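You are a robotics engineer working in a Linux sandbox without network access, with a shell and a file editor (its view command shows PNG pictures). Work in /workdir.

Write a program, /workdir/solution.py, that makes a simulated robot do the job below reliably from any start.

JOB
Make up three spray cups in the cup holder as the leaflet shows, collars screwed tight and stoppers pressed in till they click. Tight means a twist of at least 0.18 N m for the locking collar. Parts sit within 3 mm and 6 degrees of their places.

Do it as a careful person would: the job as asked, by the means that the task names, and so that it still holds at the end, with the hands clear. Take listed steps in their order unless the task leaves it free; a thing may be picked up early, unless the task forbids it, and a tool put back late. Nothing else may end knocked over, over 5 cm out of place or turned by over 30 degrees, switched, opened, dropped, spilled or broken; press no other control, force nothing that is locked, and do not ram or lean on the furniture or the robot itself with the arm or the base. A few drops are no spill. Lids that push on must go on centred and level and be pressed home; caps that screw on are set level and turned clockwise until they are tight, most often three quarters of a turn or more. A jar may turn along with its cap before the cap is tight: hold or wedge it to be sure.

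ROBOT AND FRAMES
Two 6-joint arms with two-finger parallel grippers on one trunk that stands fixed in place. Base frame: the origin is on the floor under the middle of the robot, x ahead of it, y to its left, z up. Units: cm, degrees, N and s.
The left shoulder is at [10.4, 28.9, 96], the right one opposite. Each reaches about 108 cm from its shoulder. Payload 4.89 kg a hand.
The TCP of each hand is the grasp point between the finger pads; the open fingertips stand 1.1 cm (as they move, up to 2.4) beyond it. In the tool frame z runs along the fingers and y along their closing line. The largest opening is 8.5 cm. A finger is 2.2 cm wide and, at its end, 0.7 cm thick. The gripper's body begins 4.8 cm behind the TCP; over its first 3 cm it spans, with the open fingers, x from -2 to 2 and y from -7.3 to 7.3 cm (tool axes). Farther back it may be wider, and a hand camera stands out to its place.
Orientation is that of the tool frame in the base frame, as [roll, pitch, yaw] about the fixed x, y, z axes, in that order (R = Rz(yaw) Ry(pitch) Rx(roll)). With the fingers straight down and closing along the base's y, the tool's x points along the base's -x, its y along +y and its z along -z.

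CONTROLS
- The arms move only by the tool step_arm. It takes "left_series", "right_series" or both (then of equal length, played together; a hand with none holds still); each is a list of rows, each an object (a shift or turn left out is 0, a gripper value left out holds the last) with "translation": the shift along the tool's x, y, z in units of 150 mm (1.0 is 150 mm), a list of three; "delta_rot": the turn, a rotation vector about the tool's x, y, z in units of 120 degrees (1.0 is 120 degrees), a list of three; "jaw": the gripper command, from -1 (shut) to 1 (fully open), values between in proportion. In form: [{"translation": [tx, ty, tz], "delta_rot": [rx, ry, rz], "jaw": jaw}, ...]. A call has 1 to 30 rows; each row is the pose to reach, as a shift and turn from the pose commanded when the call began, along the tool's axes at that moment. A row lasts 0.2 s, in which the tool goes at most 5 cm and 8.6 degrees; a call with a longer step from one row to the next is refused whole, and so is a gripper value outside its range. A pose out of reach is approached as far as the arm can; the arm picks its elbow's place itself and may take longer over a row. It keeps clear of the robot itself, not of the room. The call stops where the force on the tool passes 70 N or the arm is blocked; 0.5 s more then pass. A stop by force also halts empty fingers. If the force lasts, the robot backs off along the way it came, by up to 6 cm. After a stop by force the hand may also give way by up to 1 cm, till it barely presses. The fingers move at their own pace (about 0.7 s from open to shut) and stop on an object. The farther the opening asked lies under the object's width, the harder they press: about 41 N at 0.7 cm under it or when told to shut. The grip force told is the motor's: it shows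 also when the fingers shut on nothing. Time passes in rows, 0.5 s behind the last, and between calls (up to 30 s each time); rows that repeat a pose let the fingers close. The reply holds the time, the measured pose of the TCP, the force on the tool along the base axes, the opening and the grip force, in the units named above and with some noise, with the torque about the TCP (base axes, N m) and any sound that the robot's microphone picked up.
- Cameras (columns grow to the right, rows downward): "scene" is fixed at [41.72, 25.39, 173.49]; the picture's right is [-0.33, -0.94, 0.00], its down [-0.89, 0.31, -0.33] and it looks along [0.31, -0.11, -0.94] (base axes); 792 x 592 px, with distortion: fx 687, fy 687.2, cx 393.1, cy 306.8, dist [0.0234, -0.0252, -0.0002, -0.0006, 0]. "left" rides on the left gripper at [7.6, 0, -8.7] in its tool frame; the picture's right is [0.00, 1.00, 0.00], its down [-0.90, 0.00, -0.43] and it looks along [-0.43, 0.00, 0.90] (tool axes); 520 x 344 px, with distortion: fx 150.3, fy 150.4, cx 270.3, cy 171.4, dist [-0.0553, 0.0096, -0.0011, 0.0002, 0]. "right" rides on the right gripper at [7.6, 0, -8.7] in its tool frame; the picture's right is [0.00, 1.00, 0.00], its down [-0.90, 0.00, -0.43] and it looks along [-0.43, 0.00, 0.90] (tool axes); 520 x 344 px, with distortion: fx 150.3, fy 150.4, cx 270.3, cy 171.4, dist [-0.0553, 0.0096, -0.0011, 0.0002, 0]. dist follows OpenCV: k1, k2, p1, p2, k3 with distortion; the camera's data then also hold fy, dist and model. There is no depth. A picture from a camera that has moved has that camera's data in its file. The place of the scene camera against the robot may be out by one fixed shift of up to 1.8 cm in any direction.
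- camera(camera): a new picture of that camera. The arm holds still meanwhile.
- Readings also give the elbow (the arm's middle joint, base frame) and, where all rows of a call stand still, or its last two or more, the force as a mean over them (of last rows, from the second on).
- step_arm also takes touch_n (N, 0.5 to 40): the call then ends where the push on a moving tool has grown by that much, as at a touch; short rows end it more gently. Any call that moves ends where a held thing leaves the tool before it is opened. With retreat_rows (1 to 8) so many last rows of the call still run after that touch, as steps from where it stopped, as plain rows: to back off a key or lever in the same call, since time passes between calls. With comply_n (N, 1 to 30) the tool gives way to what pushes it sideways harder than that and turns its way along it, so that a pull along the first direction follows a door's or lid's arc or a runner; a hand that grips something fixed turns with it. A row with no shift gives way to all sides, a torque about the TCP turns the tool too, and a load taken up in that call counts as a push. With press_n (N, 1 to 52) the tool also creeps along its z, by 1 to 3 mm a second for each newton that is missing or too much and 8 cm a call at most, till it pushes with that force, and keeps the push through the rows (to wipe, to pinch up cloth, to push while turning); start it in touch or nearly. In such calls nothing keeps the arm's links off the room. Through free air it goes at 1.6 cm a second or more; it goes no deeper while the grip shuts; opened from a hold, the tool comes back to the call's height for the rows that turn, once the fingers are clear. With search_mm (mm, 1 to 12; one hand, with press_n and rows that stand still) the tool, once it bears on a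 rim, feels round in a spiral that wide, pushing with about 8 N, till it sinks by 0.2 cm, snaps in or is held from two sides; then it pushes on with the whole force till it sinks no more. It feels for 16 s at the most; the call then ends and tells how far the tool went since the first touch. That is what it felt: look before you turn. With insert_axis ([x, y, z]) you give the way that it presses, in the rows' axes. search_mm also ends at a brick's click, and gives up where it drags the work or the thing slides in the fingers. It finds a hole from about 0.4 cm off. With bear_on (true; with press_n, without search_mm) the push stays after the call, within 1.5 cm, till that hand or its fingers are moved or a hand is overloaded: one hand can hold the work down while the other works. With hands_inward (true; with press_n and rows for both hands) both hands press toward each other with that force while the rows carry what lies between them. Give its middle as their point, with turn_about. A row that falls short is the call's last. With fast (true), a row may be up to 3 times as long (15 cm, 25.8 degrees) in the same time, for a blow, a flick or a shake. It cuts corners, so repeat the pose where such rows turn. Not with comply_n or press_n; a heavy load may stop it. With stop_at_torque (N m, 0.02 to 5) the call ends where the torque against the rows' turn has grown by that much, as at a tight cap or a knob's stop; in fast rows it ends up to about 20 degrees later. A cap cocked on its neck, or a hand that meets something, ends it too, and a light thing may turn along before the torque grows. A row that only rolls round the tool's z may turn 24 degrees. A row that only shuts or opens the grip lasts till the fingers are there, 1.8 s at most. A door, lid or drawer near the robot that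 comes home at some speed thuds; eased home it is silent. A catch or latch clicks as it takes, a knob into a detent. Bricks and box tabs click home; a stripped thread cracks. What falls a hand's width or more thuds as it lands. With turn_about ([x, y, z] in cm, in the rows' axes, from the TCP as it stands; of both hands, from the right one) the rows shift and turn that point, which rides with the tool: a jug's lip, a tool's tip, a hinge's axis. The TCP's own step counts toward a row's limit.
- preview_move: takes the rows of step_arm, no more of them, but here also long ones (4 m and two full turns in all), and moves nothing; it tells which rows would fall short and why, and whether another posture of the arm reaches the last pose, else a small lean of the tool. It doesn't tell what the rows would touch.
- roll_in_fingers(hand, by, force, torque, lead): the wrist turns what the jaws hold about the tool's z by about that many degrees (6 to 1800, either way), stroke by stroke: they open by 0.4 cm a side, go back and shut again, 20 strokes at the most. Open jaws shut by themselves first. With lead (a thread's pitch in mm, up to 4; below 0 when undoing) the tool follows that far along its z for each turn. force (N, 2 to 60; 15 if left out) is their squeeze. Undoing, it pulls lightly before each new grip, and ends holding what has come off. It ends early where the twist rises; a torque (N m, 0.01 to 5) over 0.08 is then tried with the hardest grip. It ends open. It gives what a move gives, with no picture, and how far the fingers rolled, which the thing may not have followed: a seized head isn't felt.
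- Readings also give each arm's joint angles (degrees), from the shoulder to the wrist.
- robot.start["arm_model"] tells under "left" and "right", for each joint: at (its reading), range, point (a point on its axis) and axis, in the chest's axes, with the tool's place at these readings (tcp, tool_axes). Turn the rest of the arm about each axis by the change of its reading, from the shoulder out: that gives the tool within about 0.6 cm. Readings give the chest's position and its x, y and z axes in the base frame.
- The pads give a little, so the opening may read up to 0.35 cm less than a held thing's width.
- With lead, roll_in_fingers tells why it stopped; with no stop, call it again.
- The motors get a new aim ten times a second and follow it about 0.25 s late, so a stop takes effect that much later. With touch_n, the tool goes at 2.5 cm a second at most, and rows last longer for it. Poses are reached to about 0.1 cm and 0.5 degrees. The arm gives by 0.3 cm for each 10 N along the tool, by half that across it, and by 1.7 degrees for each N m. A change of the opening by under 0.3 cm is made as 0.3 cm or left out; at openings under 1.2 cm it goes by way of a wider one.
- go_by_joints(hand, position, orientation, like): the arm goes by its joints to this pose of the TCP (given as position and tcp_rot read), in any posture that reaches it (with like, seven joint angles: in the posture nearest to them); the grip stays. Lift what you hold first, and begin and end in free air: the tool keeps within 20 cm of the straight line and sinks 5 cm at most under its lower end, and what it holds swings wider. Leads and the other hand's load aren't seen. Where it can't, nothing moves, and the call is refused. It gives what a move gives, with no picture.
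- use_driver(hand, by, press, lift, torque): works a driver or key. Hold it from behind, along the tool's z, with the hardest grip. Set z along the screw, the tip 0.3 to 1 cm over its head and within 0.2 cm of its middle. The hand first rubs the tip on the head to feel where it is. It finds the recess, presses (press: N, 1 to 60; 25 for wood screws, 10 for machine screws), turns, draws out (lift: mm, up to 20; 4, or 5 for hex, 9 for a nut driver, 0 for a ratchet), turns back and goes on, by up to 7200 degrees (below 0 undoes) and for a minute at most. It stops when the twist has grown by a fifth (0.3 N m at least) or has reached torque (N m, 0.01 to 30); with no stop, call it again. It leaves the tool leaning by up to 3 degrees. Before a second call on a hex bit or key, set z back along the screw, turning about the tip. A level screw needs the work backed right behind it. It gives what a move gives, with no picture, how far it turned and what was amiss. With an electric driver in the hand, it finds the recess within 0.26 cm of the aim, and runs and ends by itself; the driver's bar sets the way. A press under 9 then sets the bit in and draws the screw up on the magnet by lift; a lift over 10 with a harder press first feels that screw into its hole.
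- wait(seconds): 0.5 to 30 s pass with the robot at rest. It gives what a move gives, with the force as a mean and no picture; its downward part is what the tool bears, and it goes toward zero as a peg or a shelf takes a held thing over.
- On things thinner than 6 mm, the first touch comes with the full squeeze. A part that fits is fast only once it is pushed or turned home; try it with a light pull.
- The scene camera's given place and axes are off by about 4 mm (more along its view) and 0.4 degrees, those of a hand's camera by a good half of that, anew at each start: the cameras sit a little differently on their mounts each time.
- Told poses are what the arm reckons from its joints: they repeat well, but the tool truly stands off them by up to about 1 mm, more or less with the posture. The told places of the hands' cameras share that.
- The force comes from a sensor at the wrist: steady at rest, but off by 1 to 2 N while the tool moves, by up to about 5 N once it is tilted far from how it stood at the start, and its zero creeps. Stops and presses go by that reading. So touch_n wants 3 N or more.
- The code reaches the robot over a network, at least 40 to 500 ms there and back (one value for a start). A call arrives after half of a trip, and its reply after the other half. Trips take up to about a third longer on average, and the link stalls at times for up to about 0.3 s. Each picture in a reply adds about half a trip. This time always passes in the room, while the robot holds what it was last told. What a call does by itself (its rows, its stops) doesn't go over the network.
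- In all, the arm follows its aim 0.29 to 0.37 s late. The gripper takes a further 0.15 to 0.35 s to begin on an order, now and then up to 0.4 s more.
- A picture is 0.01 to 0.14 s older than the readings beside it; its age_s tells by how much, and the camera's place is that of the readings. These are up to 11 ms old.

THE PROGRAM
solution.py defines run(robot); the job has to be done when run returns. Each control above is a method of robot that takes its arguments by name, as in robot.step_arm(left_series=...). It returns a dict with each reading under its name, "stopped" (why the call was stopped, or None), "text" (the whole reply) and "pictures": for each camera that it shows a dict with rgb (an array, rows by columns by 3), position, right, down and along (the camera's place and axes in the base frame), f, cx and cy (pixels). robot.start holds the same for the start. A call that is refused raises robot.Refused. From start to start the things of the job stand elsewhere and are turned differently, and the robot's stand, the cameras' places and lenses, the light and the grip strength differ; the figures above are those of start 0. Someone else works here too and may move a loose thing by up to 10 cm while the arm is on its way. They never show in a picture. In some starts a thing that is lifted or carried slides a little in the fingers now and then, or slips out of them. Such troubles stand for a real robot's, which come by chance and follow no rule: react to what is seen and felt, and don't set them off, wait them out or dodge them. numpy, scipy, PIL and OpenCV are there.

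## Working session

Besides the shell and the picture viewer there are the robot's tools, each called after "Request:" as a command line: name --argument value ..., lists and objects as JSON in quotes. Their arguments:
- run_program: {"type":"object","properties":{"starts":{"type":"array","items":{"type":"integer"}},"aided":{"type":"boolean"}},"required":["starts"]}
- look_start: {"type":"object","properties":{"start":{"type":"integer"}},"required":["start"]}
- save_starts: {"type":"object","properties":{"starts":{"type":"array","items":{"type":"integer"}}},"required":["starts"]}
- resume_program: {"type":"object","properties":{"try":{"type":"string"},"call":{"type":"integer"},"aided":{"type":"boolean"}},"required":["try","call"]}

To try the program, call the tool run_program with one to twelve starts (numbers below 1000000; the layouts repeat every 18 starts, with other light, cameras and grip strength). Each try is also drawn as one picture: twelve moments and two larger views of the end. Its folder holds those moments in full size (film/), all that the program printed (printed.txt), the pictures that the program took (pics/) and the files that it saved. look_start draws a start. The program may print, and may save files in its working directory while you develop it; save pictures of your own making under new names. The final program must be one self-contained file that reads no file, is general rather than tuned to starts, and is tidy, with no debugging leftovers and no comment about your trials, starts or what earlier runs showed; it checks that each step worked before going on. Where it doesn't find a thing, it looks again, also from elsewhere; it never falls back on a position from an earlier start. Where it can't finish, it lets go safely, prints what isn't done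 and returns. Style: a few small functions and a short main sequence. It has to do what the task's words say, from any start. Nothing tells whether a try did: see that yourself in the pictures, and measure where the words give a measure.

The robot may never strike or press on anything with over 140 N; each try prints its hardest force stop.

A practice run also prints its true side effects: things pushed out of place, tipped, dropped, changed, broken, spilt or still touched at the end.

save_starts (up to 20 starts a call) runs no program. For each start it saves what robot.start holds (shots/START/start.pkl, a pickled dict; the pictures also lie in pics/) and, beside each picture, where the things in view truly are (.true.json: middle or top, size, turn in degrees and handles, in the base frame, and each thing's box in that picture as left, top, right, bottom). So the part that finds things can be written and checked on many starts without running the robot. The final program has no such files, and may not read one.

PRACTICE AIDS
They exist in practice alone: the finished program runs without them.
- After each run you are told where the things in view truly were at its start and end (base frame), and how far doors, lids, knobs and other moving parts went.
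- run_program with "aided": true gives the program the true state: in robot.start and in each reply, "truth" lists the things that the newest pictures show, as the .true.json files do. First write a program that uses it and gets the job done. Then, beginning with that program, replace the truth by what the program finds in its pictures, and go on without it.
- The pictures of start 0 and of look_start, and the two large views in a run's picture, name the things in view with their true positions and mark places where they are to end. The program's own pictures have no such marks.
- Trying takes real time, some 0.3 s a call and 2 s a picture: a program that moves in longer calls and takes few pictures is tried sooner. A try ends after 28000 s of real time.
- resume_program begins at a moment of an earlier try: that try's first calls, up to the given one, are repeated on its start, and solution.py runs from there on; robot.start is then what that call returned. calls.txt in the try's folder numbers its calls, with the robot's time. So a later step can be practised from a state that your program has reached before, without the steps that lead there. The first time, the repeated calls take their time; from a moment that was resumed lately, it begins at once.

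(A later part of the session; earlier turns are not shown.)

```bash
cd /workdir && wc -l src/*.py && cat src/a_base.py src/b_arm.py src/c_view.py
```

```text
   89 src/a_base.py
  127 src/b_arm.py
  151 src/c_view.py
  225 src/d_part.py
  136 src/e_map.py
  172 src/f_plan.py
  320 src/g_job.py
 1220 total
"""Makes up three lined spray cups in the holder: cups, liners, lids, collars, stoppers.

Lengths are in cm, angles in degrees, forces in N; poses are in the robot's base frame.
"""
import contextlib
import itertools
from collections import Counter
from dataclasses import dataclass, replace

import cv2
import numpy as np
from scipy import ndimage, optimize, stats
from scipy.spatial.transform import Rotation

UP = np.array([0.0, 0.0, 1.0])
DOWN = np.diag([-1.0, 1.0, -1.0])
BENCH, BOARD, PLATE, RING = 74.0, 75.2, 75.0, 77.25
RING_PITCH, RING_RADII = 8.8, (2.58, 2.13, 3.03)


class Trouble(Exception):
    """A step did not work."""


class Misplaced(Trouble):
    """The top part of a stack does not sit as it should."""


def norm(v):
    return np.linalg.norm(v, axis=-1)


def unit(v):
    return v / np.maximum(norm(v), 1e-9)[..., None]


def turn(vector):
    """The rotation matrix of a rotation vector in degrees."""
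    return Rotation.from_rotvec(vector, degrees=True).as_matrix()


def angle(a, b):
    return np.degrees(np.arccos(np.clip(np.sum(a * b, -1), -1, 1)))


def heading(degrees):
    a = np.radians(degrees)
    return np.stack([np.cos(a), np.sin(a), 0 * a], -1)


SPOKES = heading(np.arange(0, 360, 10))


def frame(axis):
    """Axes (as columns) whose third is the given one and whose second is level."""
    x, y, z = axis
    cos, sin = np.array([x + 1e-7, y]) / np.hypot(x + 1e-7, y)
    return np.array([[cos * z, -sin, x], [sin * z, cos, y], [-cos * x - sin * y, 0, z]])


def swing(start, end):
    """The shortest rotation that takes one direction to another."""
    return turn(angle(start, end) * unit(np.cross(start, end)))


def lattice(*axes):
    return np.stack(np.meshgrid(*axes, indexing="ij"), -1)


def ramp(values, low, high):
    return np.clip((values - low) / (high - low), 0, 1)


def tip_length(opening):
    """How far the fingertips stand beyond the TCP."""
    return 5.7 * np.sqrt(1 - ((opening / 2 - 0.57) / 5.7) ** 2) - 3.26


def finger_boxes(opening):
    """The fingers and their links as boxes (x, y and z ranges) in the tool frame."""
    gap, tip = opening / 2, tip_length(opening)
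    half = [((-1.1, 1.1), (gap, gap + 0.75), (tip - 0.7, tip)),
            ((-1.1, 1.1), (gap, gap + 1.35), (tip - 3.7, tip - 0.7)),
            ((-1.4, 1.4), (gap, gap + 3.1), (tip - 5.7, tip - 3.5)),
            ((-2.0, 2.0), (max(gap - 1.5, 0), gap + 1.5), (tip - 5.7, tip - 3.8)),
            ((-2.0, 2.0), (0, min(gap + 4.5, 7.3)), (-9.0, max(tip - 5.7, -4.8)))]
    return half + [(x, (-y[1], -y[0]), z) for x, y, z in half]


# ---------------------------------------------------------------- the arms

class Arm:
    """One arm: its kinematics and its moves."""

    def __init__(self, robot, name, readings):
        self.robot, self.name, self.readings = robot, name, readings
        self.side = 1 if name == "left" else -1
        self.base = np.add(robot.start["arm_model"][name]["point"][0], readings["chest position"])
        self.mount, self.bench_tone, self.rings = np.zeros(6), None, None
        self.load, self.errand, self.snaps = None, None, 0

    def read(self, what):
        return np.array(self.readings[f"{self.name}_{what}"])

    @property
    def pose(self):
        return self.read("position"), Rotation.from_euler("xyz", self.read("tcp_rot"), degrees=True).as_matrix()

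    @property
    def opening(self):
        return float(self.read("opening"))

    @property
    def holds(self):
        return self.read("finger_force") > 4

    def wrist(self, position, along):
        """The forearm's end and the direction of the link after it, for tool places and directions."""
        centre = position - 24.2 * along - self.base
        radius = np.maximum(np.hypot(centre[..., 0], centre[..., 1]), 14)
        plane = np.degrees(np.arctan2(centre[..., 1], centre[..., 0]) + self.side * np.arcsin(13.35 / radius))
        normal = heading(plane + 90)
        link = unit(np.cross(along, normal))
        return self.base + centre - 10 * link + self.side * 13.35 * normal, link

    def stretch(self, position, along):
        return np.linalg.norm(self.wrist(position, along)[0] - self.base, axis=-1)

    def roll(self, position, axes):
        """The angle of the last joint, counted about the tool's z."""
        link = self.wrist(position, axes[..., 2])[1]
        return np.degrees(np.arctan2(np.sum(axes[..., 1] * link, -1), -np.sum(axes[..., 0] * link, -1)))

    def reaches(self, position, axes):
        along = axes[..., 2]
        return ((self.stretch(position, along) < 80) & (angle(along, -UP) < 61) & (abs(self.roll(position, axes)) < 169)
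                & (self.wrist(position, along)[0][..., 0] > 24))

    def drawn_in(self, position, axes):
        """The pose, moved toward the arm's base as far as is needed to reach it."""
        while self.stretch(position, axes[:, 2]) > 80:
            position = position + 0.5 * unit(self.base - position) * [1, 1, 0]
        return position, axes

    def off(self, position, axes):
        """How far the tool is from the pose; five degrees count as a centimetre."""
        return max(norm(position - self.pose[0]), angle(axes.T, self.pose[1].T).max() / 5)

    def axes_at(self, position, along, roll):
        link = self.wrist(position, along)[1]
        return np.stack([-link, np.cross(link, along), along], -1) @ turn([0, 0, roll])

    def path(self, start, end, pace):
        """Poses on a straight line, with the last joint kept inside its range."""
        rolls = self.roll(*start), self.roll(*end)
        tilt = angle(start[1][:, 2], end[1][:, 2])
        sweep = np.hypot(rolls[1] - rolls[0], tilt)
        count = int(max(np.linalg.norm(end[0] - start[0]) / pace, sweep / 7.5)) + 1
        while True:
            poses = [start]
            for s in np.arange(1, count + 1) / count:
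                position = start[0] + s * (end[0] - start[0])
                along = unit(start[1][:, 2] + s * (end[1][:, 2] - start[1][:, 2]))
                poses.append((position, self.axes_at(position, along, rolls[0] + s * (rolls[1] - rolls[0]))))
            axes = Rotation.from_matrix([pose[1] for pose in poses])
            if np.degrees((axes[:-1].inv() * axes[1:]).magnitude()).max() < 8.2:
                return poses[1:]
            count += 1

    def step(self, rows, **options):
        self.readings.update(self.robot.step_arm(**{f"{self.name}_series": rows}, **options))
        self.snaps += "snap" in self.readings["text"]
        return self.readings["stopped"]

    def move(self, position, axes, opening=None, pace=4.7, **options):
        """Goes straight to the pose; returns why it stopped early, if it did."""
        poses = [self.pose, *self.path(self.pose, (position, axes), pace)]
        jaw = {} if opening is None else {"jaw": min(opening / 4.25 - 1, 1.0)}
        while len(poses) > 1:
            (origin, start), rows = poses[0], []
            for position, axes in poses[1:31]:
                rotation = Rotation.from_matrix(start.T @ axes).as_rotvec(degrees=True)
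                if np.linalg.norm(rotation) > 170:
                    break
                rows.append({"translation": ((position - origin) @ start / 15).tolist(),
                             "delta_rot": (rotation / 120).tolist(), **jaw})
            if self.step(rows, **options):
                return self.readings["stopped"]
            poses = poses[len(rows):]

    def over(self, goal, height, axes):
        """The tool's pose, near these axes, that holds the load so high above its goal."""
        axes = swing(axes @ self.load.axis, goal.axis) @ axes
        return goal.foot + height * UP - axes @ self.load.foot, axes

    def look(self):
        return View(self.robot.camera(camera=self.name)["pictures"][self.name], self)

    def shift(self, offset, **options):
        position, axes = self.pose
        return self.move(position + offset, axes, **options)

    def grip(self, opening):
        for _ in range(3):
            if not self.step([{"jaw": min(opening / 4.25 - 1, 1.0)}] * 4):
                break

    def spin(self, degrees, pace=23, **options):
        count = int(np.ceil(abs(degrees) / pace))
        return self.step([{"delta_rot": [0, 0, degrees * (i + 1) / count / 120]} for i in range(count)], **options)

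    def roll_to(self, roll):
        if abs(roll - self.roll(*self.pose)) > 2:
            self.spin(roll - self.roll(*self.pose))


# ---------------------------------------------------------------- pictures

def tones(rgb):
    """Blueness, greenness and brightness, as logarithms."""
    return np.log(rgb + 4) @ np.array([[-1, 0, 1], [-1 / 2, 1, -1 / 2], [1 / 3, 1 / 3, 1 / 3]], np.float32).T


def pick_out(image, pixels):
    """The image's values at the pixels, which need not be whole."""
    places = np.zeros((pixels.size // 512 + 1, 256, 2), np.float32)
    places.reshape(-1)[:pixels.size] = pixels.reshape(-1)
    values = cv2.remap(image, places, None, cv2.INTER_LINEAR, borderMode=cv2.BORDER_REPLICATE)
    return values.reshape(places.size // 2, -1)[:pixels.size // 2].reshape(pixels.shape[:-1] + image.shape[2:])


class View:
    """A picture of a hand camera; its colours are told relative to the bench's."""

    def __init__(self, picture, arm):
        self.lens = picture
        self.told = np.array(picture["position"]), np.array([picture[k] for k in ("right", "down", "along")])
        self.remount(arm.mount)
        rgb = cv2.GaussianBlur(picture["rgb"].astype(np.float32), (0, 0), 0.6)
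        self.image = np.dstack([rgb, self.beside_hand(arm)])
        self.streaks = cv2.morphologyEx(rgb[..., 1], cv2.MORPH_TOPHAT, np.ones((21, 21)))
        if arm.bench_tone is None:
            arm.bench_tone = self.commonest_tone()
        self.bench_tone = arm.bench_tone

    def remount(self, mount):
        position, axes = self.told
        self.position, self.axes = position + mount[:3] @ axes, turn(mount[3:]) @ axes

    def pixels(self, points):
        local = (points - self.position) @ self.axes.T
        depth = np.maximum(local[..., 2], 0.05)
        x, y = local[..., 0] / depth, local[..., 1] / depth
        k1, k2, p1, p2, k3 = self.lens["dist"]
        r2 = np.minimum(x * x + y * y, 5.0)
        scale = 1 + r2 * (k1 + r2 * (k2 + r2 * k3)) + 2 * (p1 * np.clip(y, -3, 3) + p2 * np.clip(x, -3, 3))
        return np.stack([(x * scale + p2 * r2) * self.lens["f"] + self.lens["cx"],
                         (y * scale + p1 * r2) * self.lens["fy"] + self.lens["cy"]], -1)

    def sample(self, pixels):
        """The red, green and blue at the pixels, and whether these are clear of the hand."""
        values = pick_out(self.image, pixels)
        return values[..., :3], values[..., 3]

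    def clear(self, pixels):
        return self.sample(pixels)[1] > 0.9

    def commonest_tone(self):
        rgb, clear = self.sample(self.pixels(lattice(np.arange(60, 85.0), self.position[1] + np.arange(-40, 40.0), [BENCH])))
        seen = tones(rgb[clear > 0.9])
        return np.median(seen[abs(seen[:, 0] - np.median(seen[:, 0])) < 0.05], 0)

    def colours(self, pixels):
        """How much of each colour of the job the pixels show, and how bright they are."""
        rgb, clear = self.sample(pixels)
        blue, green, bright = np.moveaxis(tones(rgb) - self.bench_tone, -1, 0)
        plain = ramp(abs(green + 0.01), 0.16, 0.1)
        pale, teal = ramp(blue, 0.03, 0.22) * plain, ramp(blue, 0.2, 0.8) * ramp(green, 0.03, 0.15)
        yellow, red = ramp(green, 0.04, 0.2) * ramp(blue, 0.3, 0.1), ramp(green, -0.06, -0.3)
        black = ramp(bright, -0.7, -1.1) * ramp(blue, -0.1, 0.1) * plain
        washed = np.maximum(ramp(rgb[..., :2].min(-1), 238, 250), ramp(green, 0.03, 0.08) * ramp(blue, 0.3, 0.2))
        glare = washed * ramp(pick_out(self.streaks, pixels), 28, 48)
        return {"pale": pale, "teal": teal, "yellow": np.maximum(yellow, glare), "red": red, "glare": glare,
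                "dark": ramp(blue, -0.2, -0.05) * ramp(bright, -0.2, -0.6) * plain,
                "wood": ramp(blue, -0.08, -0.22) * plain, "plate": ramp(blue, 0.28, 0.38) * plain,
                "ground": 1 - np.max([pale, teal, yellow, red, black], 0), "blue": blue, "bright": bright, "clear": clear}

    def profiles(self, pixels, colour):
        """How much of the colour the pixels show, and a linear measure of it for placing edges finely."""
        colours, (cast, tint, _) = self.colours(pixels), self.bench_tone
        red, green, blue = np.moveaxis((self.sample(pixels)[0] + 4) / np.exp([0, cast / 2 + tint, cast]), -1, 0)
        return colours[colour], {"pale": blue - red, "teal": blue + green - 2 * red, "red": red + blue - 2 * green, "dark": -red,
                                 "yellow": np.maximum(2 * green - red - blue, 60 * colours["glare"])}[colour]

    def beside_hand(self, arm):
        """1 where the picture shows the room, 0 on the hand and on the border."""
        position, axes = arm.pose
        mask = np.zeros(self.lens["rgb"].shape[:2], np.uint8)
        for box in finger_boxes(arm.opening):
            corners = self.pixels(position + lattice(*box).reshape(-1, 3) @ axes.T)
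            cv2.fillConvexPoly(mask, cv2.convexHull(corners.round().astype(np.int32)), 1)
        mask[[0, -1]] = mask[:, [0, -1]] = 1
        return 1 - cv2.dilate(mask, np.ones((7, 7), np.uint8)).astype(np.float32)


def votes(views, points, screens=()):
    """For each colour, how many of the views show it at the points, other than on the screening parts."""
    counts = Counter()
    for view in views:
        colours = view.colours(view.pixels(points))
        clear = colours["clear"] * ~np.any([part.hides(view.position, points) for part in screens], 0)
        counts.update({name: share * clear for name, share in colours.items()})
    return counts


def ring_scores(view, centres, radii):
    """How much brighter a level ring of the first radius is than those of the others, and how much of it shows."""
    rings = [view.sample(view.pixels(centres[..., None, :] + radius * SPOKES)) for radius in radii]
    shown = np.min([clear for _, clear in rings], 0)
    ridge, *beside = (tones(rgb)[..., 2] for rgb, _ in rings)
    rise = np.sum((ridge - np.mean(beside, 0)) * shown, -1)
    return rise / np.maximum(shown.sum(-1), 12), shown.mean(-1)


def find_ring(view, guess, radii=RING_RADII, least=0.15):
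    """The centre of the bright ring near the guess, or None."""
    for step in (0.1, 0.03, 0.01):
        offsets = step * np.arange(-7, 8)
        centres = guess + lattice(offsets, offsets, [0]).reshape(-1, 3)
        scores, shown = ring_scores(view, centres, radii)
        guess = centres[scores.argmax()]
    return guess if scores.max() > least and shown[scores.argmax()] > 0.75 else None


def find_holder(view):
    """The centres of the holder's three rings, from right to left, or None."""
    centres = lattice(np.arange(45, 100, 0.4), np.arange(-30, 40, 0.4), [RING])[:, :, 0]
    plate = ndimage.uniform_filter(votes([view], centres)["plate"], 18)
    scores = np.zeros_like(plate)
    scores[plate > 0.4] = ring_scores(view, centres[plate > 0.4], RING_RADII)[0]
    best, rings = 0.1, None
    for way in RING_PITCH * heading(np.arange(60, 121, 2)):
        row = np.min([ndimage.shift(scores, i * way[:2] / 0.4, order=1) for i in (-1, 0, 1)], 0)
        if row.max() > best:
            best, rings = row.max(), centres.reshape(-1, 3)[row.argmax()] + np.outer([-1, 0, 1], way)
    return rings


def calibrate(views, rings):
    """The camera's offset on its mount, and the rings' centres, that fit all views best."""
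    sightings = [(view, i, find_ring(view, ring)) for view in views for i, ring in enumerate(rings)]
    sightings = [(view, i, view.pixels(centre)) for view, i, centre in sightings if centre is not None]
    if len(sightings) < 6:
        raise Trouble("the holder's rings are not seen well")

    def misfit(values):
        for view in views:
            view.remount(values[:6])
        centres = rings + np.pad(values[6:].reshape(3, 2), ((0, 0), (0, 1)))
        errors = [view.pixels(centres[i]) - pixel for view, i, pixel in sightings]
        return np.concatenate([*errors, values[:6], np.diff(centres, 2, axis=0)[0] * 20,
                               [20 * (norm(centres[2] - centres[0]) - 2 * RING_PITCH)]])

    values = optimize.least_squares(misfit, np.zeros(12), loss="soft_l1", f_scale=0.4).x
    return values[:6], rings + np.pad(values[6:].reshape(3, 2), ((0, 0), (0, 1)))
```

```bash
cd /workdir && cat src/d_part.py src/e_map.py
```

```text
# ---------------------------------------------------------------- the parts

@dataclass(eq=False)
class Solid:
    """A box, or a cylinder round its third axis, given by its middle, half sizes and axes."""
    centre: np.ndarray
    half: list
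    axes: np.ndarray
    round: bool = False

    def gaps(self, points):
        """How far the points lie outside, across the third axis and along it."""
        x, y, z = np.moveaxis(abs((points - self.centre) @ self.axes), -1, 0)
        across = np.hypot(x, y) - self.half[1] if self.round else np.maximum(x - self.half[0], y - self.half[1])
        return across, z - self.half[2]

    def distance(self, points):
        return np.maximum(*self.gaps(points))


@dataclass(frozen=True)
class Kind:
    """A kind of part: a stack of cone slices (low height, low radius, high height, high radius), the tilts
    at which it rests, the radius of a hole through it, and how much it gives in a grip."""
    name: str
    colour: str
    slices: tuple
    rests: tuple
    hole: float = 0.0
    give: float = 0.03

    @property
    def height(self):
        return self.slices[-1][2]

    @property
    def radius(self):
        return np.max(np.array(self.slices)[:, 1::2])


CUP = Kind("cup", "pale", ((0, 2.17, 7.2, 2.5),), (0, 87.4, 180))
LINER = Kind("liner", "pale", ((0, 1.85, 6.65, 2.15), (6.65, 2.5, 6.8, 2.5)), (0, 84.4, 180), give=0.5)
LID = Kind("lid", "teal", ((0, 1.95, 0.67, 1.95), (0.67, 2.46, 0.8, 2.47), (0.8, 1.92, 1.8, 1.92),
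                           (1.8, 1.92, 2.25, 0.85), (2.25, 0.85, 3.6, 0.85)), (0, 120))
COLLAR = Kind("collar", "yellow", ((0, 2.84, 1.55, 2.95),), (0, 180), hole=1.95)
STOPPER = Kind("stopper", "red", ((0, 0.35, 0.12, 0.5), (0.12, 0.5, 0.8, 0.53), (0.8, 0.53, 1.08, 0.87), (1.08, 0.87, 1.4, 0.69),
                                  (1.4, 0.69, 2.36, 0.69), (2.36, 0.69, 2.48, 0.55)), (0, 99, 180))
SOCKET = Kind("socket", "dark", ((0, 0.95, 0.8, 0.95),), (0,))
KINDS = CUP, LINER, LID, COLLAR, STOPPER
SEAT = {CUP: 75.0, LINER: 75.5, LID: 81.6, COLLAR: 81.72, STOPPER: 84.45}
RESTING = 2, 2, 0.08, 0.5, 0.5, 40


@dataclass(eq=False)
class Part:
    """A part with the middle of its lower end and its axis; match tells how well it fitted the pictures."""
    kind: Kind
    foot: np.ndarray
    axis: np.ndarray
    match: float = 0.0
    views: tuple = ()

    @property
    def centre(self):
        return self.foot + self.axis * self.kind.height / 2

    @property
    def tilt(self):
        return angle(self.axis, UP)

    @property
    def lowest(self):
        height, radius = np.reshape(self.kind.slices, (-1, 2)).T
        return self.foot[2] + np.min(height * self.axis[2] - radius * norm(self.axis[:2]))

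    @property
    def solids(self):
        return [Solid(self.foot + (low + high) / 2 * self.axis, [0, max(radii), (high - low) / 2], frame(self.axis), True)
                for low, high, *radii in np.array(self.kind.slices)[:, [0, 2, 1, 3]]]

    def moved(self, position, axes):
        return Part(self.kind, position + axes @ self.foot, axes @ self.axis)

    def within(self, position, axes):
        return Part(self.kind, (self.foot - position) @ axes, self.axis @ axes)

    def resting(self, level):
        return replace(self, foot=self.foot + (level - self.lowest) * UP)

    def settled(self, level):
        """The part in the nearest pose in which it can rest on level ground."""
        tilt = min(self.kind.rests, key=lambda rest: abs(rest - self.tilt))
        axis = turn(tilt * frame(self.axis)[:, 1]) @ UP
        return replace(self, foot=self.centre - axis * self.kind.height / 2, axis=axis).resting(level)

    def before(self, other, eye):
        """Whether the part is nearer to the eye than the other and close to the line of sight to it."""
        near, far = self.centre - eye, other.centre - eye
        reach = 0.7 * sum(max(part.kind.height, 2 * part.kind.radius) for part in (self, other))
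        return near @ near < far @ far and norm(near - far * (near @ far) / (far @ far)) < reach

    def hides(self, eye, points):
        """Whether the lines from the eye through the points meet the part."""
        axes = frame(self.axis)
        start, rays = (eye - self.foot) @ axes, (points - eye) @ axes
        low, low_radius, high, high_radius = np.array(self.kind.slices).T[..., None]
        ends = (np.array([low, high]) - start[2]) / (rays[:, 2] + 1e-9)
        nearest = -(rays[:, :2] @ start[:2]) / (np.sum(rays[:, :2] ** 2, 1) + 1e-9)
        x, y, z = np.moveaxis(start + np.array([*ends, np.clip(nearest, ends.min(0), ends.max(0))])[..., None] * rays, -1, 0)
        return (np.hypot(x, y) < low_radius + (high_radius - low_radius) * (z - low) / (high - low)).any((0, 1))

    def outline(self, eye):
        """Points of the outline seen from the eye, and the outward directions there."""
        axes = frame(self.axis)
        start = (eye - self.foot) @ axes
        height, radius = np.unique(np.reshape(self.kind.slices, (-1, 2)), axis=0).T[..., None, None]
        rims = radius * SPOKES + height * UP
        out = unit(np.cross(SPOKES[:, [1, 0, 2]] * [-1, 1, 0], rims - start))
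        points, outward = [rims.reshape(-1, 3)], [(out * np.sign(np.sum(out * SPOKES, -1))[..., None]).reshape(-1, 3)]
        for low, low_radius, high, high_radius in self.kind.slices:
            slope = (high_radius - low_radius) / (high - low)
            cosine = (low_radius + slope * (start[2] - low)) / (norm(start[:2]) + 1e-9)
            rises = np.arange(0.2, high - low - 0.1, self.kind.radius / 5)[:, None]
            for side in (-1, 1) if abs(cosine) < 1 else ():
                spoke = heading(np.degrees(np.arctan2(start[1], start[0]) + side * np.arccos(cosine)))
                points.append((low_radius + slope * rises) * spoke + (low + rises) * UP)
                outward.append(unit(spoke - slope * UP) + 0 * rises)
        points, outward = self.foot + np.concatenate(points) @ axes.T, np.concatenate(outward) @ axes.T
        shown = ~self.hides(eye, points + 0.02 * outward)
        points, outward = points[shown], outward[shown]
        if self.kind.hole:
            rim = self.kind.hole * SPOKES + self.kind.height * UP
            inward = unit(np.cross(rim - start, np.cross(SPOKES, UP))) * np.sign(start[2])
            through = norm(rim - (rim - start) * self.kind.height / (self.kind.height - start[2])) < 2.4
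            points, outward = np.r_[points, self.foot + rim[through] @ axes.T], np.r_[outward, inward[through] @ axes.T]
        return points, outward


def edge_offsets(part, view, reach, others):
    """Outline points, their outward directions, cm per pixel, and the offset and strength of the edge there."""
    points, outward = part.outline(view.position)
    for other in others:
        shown = ~other.hides(view.position, points + 0.1 * outward)
        points, outward = points[shown], outward[shown]
    pixels = view.pixels(points)
    stride = view.pixels(points + 0.05 * outward) - pixels
    shown = view.clear(pixels + 2 * unit(stride))
    points, outward, pixels, stride = points[shown], outward[shown], pixels[shown], stride[shown]
    steps = np.arange(-reach - 1.5, reach + 1.6, 0.5)
    shape, contrast = view.profiles(pixels[:, None] + steps[:, None] * unit(stride)[:, None], part.kind.colour)
    falls, steps = np.maximum(shape[:, :-6] - shape[:, 6:], 0), steps[3:-3]
    near = abs(steps - steps[(falls * np.exp(-0.5 * (steps / reach) ** 2)).argmax(1), None]) < 2.1
    slopes = (contrast[:, 2:-4] - contrast[:, 4:-2]) * near
    weights = np.maximum(slopes - 0.5 * slopes.max(1, keepdims=True), 0) + 1e-9 * near
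    return points, outward, 0.05 / (norm(stride) + 1e-9), weights @ steps / weights.sum(1), (falls * near).max(1)


def fit(part, views, slack=(2, 2, 2, 40, 40, 40), reaches=(6, 5, 4, 3, 3, 3), others=()):
    """The part moved onto its outline in the views; slack is the shift and turn to be expected, by axis."""
    prior = np.diag(np.array([*slack[:3], *np.radians(slack[3:]), 0.3]) ** -2.0)
    moved, screens = np.zeros(7), [[other for other in others if other.before(part, view.position)] for view in views]
    for reach in reaches:
        points, outward, size, offset, strength = map(
            np.concatenate, zip(*(edge_offsets(part, view, reach, screen) for view, screen in zip(views, screens))))
        slopes = np.c_[np.c_[outward, np.cross(points - part.centre, outward)] / size[:, None], np.ones(len(size))]
        errors, step = offset - moved[6], np.zeros(7)
        for spread in (reach / 2, reach / 4, reach / 5):
            weights = strength ** 2 / (1 + ((errors - slopes @ step) / spread) ** 2)
            step = np.linalg.solve(slopes.T * weights @ slopes + prior, slopes.T * weights @ errors - prior @ moved)
        moved += step
        axis = turn(np.degrees(step[3:6])) @ part.axis
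        agreement = strength * np.exp(-((errors - slopes @ step) / 0.8) ** 2)
        part = Part(part.kind, part.centre + step[:3] - axis * part.kind.height / 2, axis,
                    agreement @ size ** -2 / (np.sum(size ** -2) + 1e-9) * min(len(size) / 15, 1), tuple(views))
    return part


def poses(kind, centre, level, tilts):
    """A part of this kind standing about that place, at these tilts and turned every way."""
    for tilt in tilts:
        for bearing in range(0, 360, 45) if tilt % 180 else [0]:
            axis = turn(tilt * heading(bearing)) @ UP
            yield Part(kind, centre - axis * kind.height / 2, axis).resting(level)


def whiteness(part, views):
    """How much brighter than its surroundings the part's mouth and upper side are, less what is bluish."""
    rim = part.foot + (2.2 * SPOKES + part.kind.height * UP) @ frame(part.axis).T
    side = part.centre + np.outer(np.linspace(-2.5, 2.5, 36), part.axis) + 2 * UP
    rises = []
    for view in views:
        on, around = (view.colours(view.pixels(points)) for points in (rim if part.tilt < 45 else side, part.centre + 7 * SPOKES))
        shown, ground = on["clear"] > 0.9, around["clear"] * around["ground"] > 0.7
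        if shown.sum() > 18 and ground.sum() > 5:
            white = on["bright"] - 4 * np.maximum(on["blue"] - 0.3, 0)
            rises.append(np.percentile(white[shown], 30) - np.median((around["bright"] + 0.35 * around["wood"])[ground]))
    return np.median(rises) if rises else np.nan


def coverage(part, view, colour):
    """The share of the part's edge at which the view shows this colour."""
    points, outward = part.outline(view.position)
    seen = view.colours(view.pixels(points - 0.35 * outward))
    shares = seen[colour][seen["clear"] > 0.9]
    return np.mean(shares > 0.75) if len(shares) > 15 else 0


def gone(parts, view):
    """Whether the view shows bare ground where one of the parts was."""
    return any(coverage(part, view, "ground") > 0.28 for part in parts)


def identify(kind, centre, level, views, others=(), *guesses):
    """The part, in the pose that fits best, which the views show about that place; resting poses are preferred."""
    tries = [fit(part, views[:3], (1, 1, 0.3, 5, 5, 20), (8, 5, 3), others)
             for part in (*guesses, *poses(kind, centre, level, kind.rests))]
    if 0.2 < max(part.match for part in tries) < 0.4:
        tries += [fit(part, views[:3], (1, 1, 0.5, 15, 15, 20), (8, 5, 3), others) for part in poses(kind, centre, level, (25, 55))]
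    best = sorted(tries, key=lambda part: -part.match)[:3]
    resting = max((fit(part.settled(level), views, RESTING, others=others) for part in best), key=lambda p: p.match)
    free = max((fit(part, views, others=others) for part in best), key=lambda p: p.match)
    leans = free.match - 0.08 > resting.match and free.lowest > BENCH - 0.4
    return free if leans and (resting.match < 0.45 or kind is not STOPPER) else resting


# ---------------------------------------------------------------- the bench

def find_ends(views, middle):
    """The x of the bench's front edge and the y of its left end, where the wall is."""
    points = lattice(middle[0] + np.arange(-40, 8, 0.5), middle[1] + np.arange(-15, 75, 0.5), [BENCH])[:, :, 0]
    seen = votes(views, points)
    ground = seen["ground"] > 0.75 * seen["clear"] + 0.01
    front = np.argmax(ground[:, :100].mean(1) > 0.6)
    return points[front, 0, 0], points[0, np.flatnonzero(ground[front:].mean(0) > 0.4)[-1], 1]


def find_boards(views, middle, front):
    cells = lattice(np.arange(front, middle[0] + 25, 0.2), middle[1] + np.arange(-60, 60, 0.2), [BOARD])[:, :, 0]
    seen = votes(views, cells)
    wood = ndimage.binary_opening(seen["wood"] > 0.6 * seen["ground"] + 0.2, iterations=2)
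    labels, last = ndimage.label(ndimage.binary_dilation(wood, iterations=12))
    for label in range(1, last + 1):
        if np.sum(wood & (labels == label)) > 2500:
            centre, size, bearing = cv2.minAreaRect(cells[wood & (labels == label)][:, :2].astype(np.float32))
            yield Solid(np.array([*centre, BENCH]), [size[0] / 2, size[1] / 2, BOARD - BENCH], turn(bearing * UP))


def find_leaflet(views, middle):
    """The leaflet, which stands behind the holder and leans back."""
    points = lattice(middle[0] + np.arange(5.5, 25, 0.1), middle[1] + np.arange(-16, 11.0), [BENCH])[:, :, 0]
    seen = votes(views, points)
    covered = seen["pale"] > 3 * seen["ground"]
    feet = points[ndimage.minimum_filter1d(covered, 8, axis=0, origin=-4).argmax(0), np.arange(points.shape[1])]
    slope, start = stats.siegelslopes(feet[:, 0], feet[:, 1])
    foot = np.array([start + slope * middle[1], middle[1], BENCH])
    axes = turn(-np.degrees(np.arctan(slope)) * UP) @ turn([0, 27, 0])
    face = lattice([0], np.arange(-40, 40, 0.2), np.arange(6, 14.0))[0]
    seen = votes(views, foot + face @ axes.T)
    covered = seen["pale"] > 2 * seen["ground"]
    labels = ndimage.label(ndimage.binary_closing(covered.mean(1) > 0.4, iterations=8))[0]
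    right, left = face[labels == labels[len(face) // 2], 0, 1][[0, -1]]
    return Solid(foot + axes @ [8, (left + right) / 2, 10], [8, (left - right) / 2, 20.5], axes)


def count(parts, kind):
    return sum(part.kind is kind for part in parts)


class Bench:
    """What stands where: the fixed things, the loose parts, and the parts that are in the holder."""

    def __init__(self, rings, views):
        self.rings, self.middle = rings, rings[1]
        self.front, self.left = find_ends(views, self.middle)
        self.wall = Solid(np.array([0, self.left + 100, 0]), [200, 100, 200], np.eye(3))
        self.leaflet = find_leaflet(views, self.middle)
        self.boards = list(find_boards(views, self.middle, self.front))
        way = unit(rings[2] - rings[0])
        self.plate = Solid(self.middle * [1, 1, 0] + BENCH * UP, [12.5, 4.5, PLATE - BENCH], np.c_[way, np.cross(UP, way), UP])
        self.floors = [Solid(np.array([self.front + 100, 0, 0]), [100, 200, BENCH], np.eye(3)), self.plate, *self.boards]
        self.fixed = [self.wall, self.leaflet, *(Solid(ring - UP, [0, 2.75, 1.15], np.eye(3), True) for ring in rings)]
        self.loose, self.sockets, self.stacks = [], [], [[], [], []]

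    @property
    def parts(self):
        return self.loose + self.sockets + sum(self.stacks, [])

    def solids(self, without=()):
        """All that stands on the floors."""
        return self.fixed + [solid for part in self.parts if part not in without for solid in part.solids]

    def stack_at(self, part):
        return self.stacks[norm(self.rings - part.foot).argmin()]

    def level(self, points):
        """The height of the floor under the points."""
        return np.max([np.where(floor.gaps(points)[0] < 0, floor.centre[2] + floor.half[2], BENCH) for floor in self.floors], 0)

    def top(self, index):
        return max([RING + 0.15] + [part.foot[2] + part.kind.height for part in self.stacks[index]])

    def seat(self, index):
        """The next part of the stack in its place."""
        kind = KINDS[len(self.stacks[index])]
        return Part(kind, np.r_[self.rings[index, :2], SEAT[kind]], UP)

    def support(self, points, kind):
        """The height at which a part of this kind rests at the points, on a floor or on a stack."""
        return np.max([self.level(points)] + [SEAT.get(kind, 0) * (norm(points[..., :2] - ring[:2]) < 3)
                                              for ring, stack in zip(self.rings, self.stacks) if stack], 0)

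    def traces(self, kind, views):
        """Points over the bench, and whether the views show something of that kind's colour at them."""
        cells = lattice(np.arange(self.front + 0.6, self.middle[0] + 22, 0.4),
                        np.arange(self.middle[1] - 56, self.left - 1.5, 0.4), [0])[:, :, 0]
        level = self.support(cells, kind)
        cells[..., 2] = level + min(kind.radius, 0.6 * kind.height)
        seen = votes(views, cells)
        against = seen["wood" if kind is SOCKET else "ground"] * (4 if kind.colour == "pale" else 2)
        solid = seen[kind.colour] > np.maximum(against, 1.2)
        solid &= (self.leaflet.distance(cells) > 1) & ((self.plate.gaps(cells)[0] > 0) | (kind.colour != "pale"))
        return cells, solid & ((level == BOARD) | (kind is not SOCKET))

    def find(self, kind, views, found, thorough):
        """Adds the parts of this kind's colour that the views show; a thorough search settles for a poorer fit."""
        cells, solid = self.traces(kind, views)
        spread = norm(lattice(*[np.arange(-17, 18) * 0.4] * 2))
        inner, outer = (spread >= kind.hole) & (spread < 0.9 * kind.radius), abs(spread - 6) < 0.8
        stamp = inner / inner.sum() - outer / outer.sum()
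        for _ in range(25):
            rivals = [p for p in found if p.kind.colour == kind.colour or (kind is SOCKET and p.kind is not STOPPER)]
            for body in sum((part.solids for part in rivals), []):
                solid[solid] = body.distance(cells[solid]) > 0.3 * kind.radius
            solid[solid] = votes(views, cells[solid], [p for p in rivals if p.foot[2] > RING])[kind.colour] > 1.2
            share = ndimage.gaussian_filter(cv2.filter2D(solid * 1.0, -1, stamp), 0.7)
            if share.max() < 0.3:
                break
            centre = cells.reshape(-1, 3)[share.argmax()]
            nearest = sorted(views, key=lambda view: norm(view.position - centre) + 50 * ~view.clear(view.pixels(centre)))[:5]
            level = self.support(centre, kind)
            part = identify(LINER if kind is CUP else kind, centre, level, nearest, found)
            if kind is CUP:
                part = identify(LINER if whiteness(part, nearest) > 0.2 else CUP, part.centre, level, nearest, found)
            solid &= norm(cells - centre) > 0.9 * kind.radius
            least = 0.28 if thorough and count(found, part.kind) < 3 else 0.36
            if part.match > least and part.centre[0] > self.front and self.leaflet.distance(part.centre) > 0.7 * kind.radius and all(
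                    norm(part.centre - p.centre) > 0.6 * (kind.radius + p.kind.radius) for p in rivals):
                found.append(part)

    def find_parts(self, views, thorough=False):
        found = sum(self.stacks, [])
        for kind in CUP, LID, COLLAR, STOPPER, SOCKET:
            self.find(kind, views, found, thorough)
        self.loose = [part for part in found if part.kind is not SOCKET and part not in sum(self.stacks, [])]
        self.sockets = [part for part in found if part.kind is SOCKET]

    @property
    def complete(self):
        return all(count(self.parts, kind) >= 3 for kind in KINDS)
```

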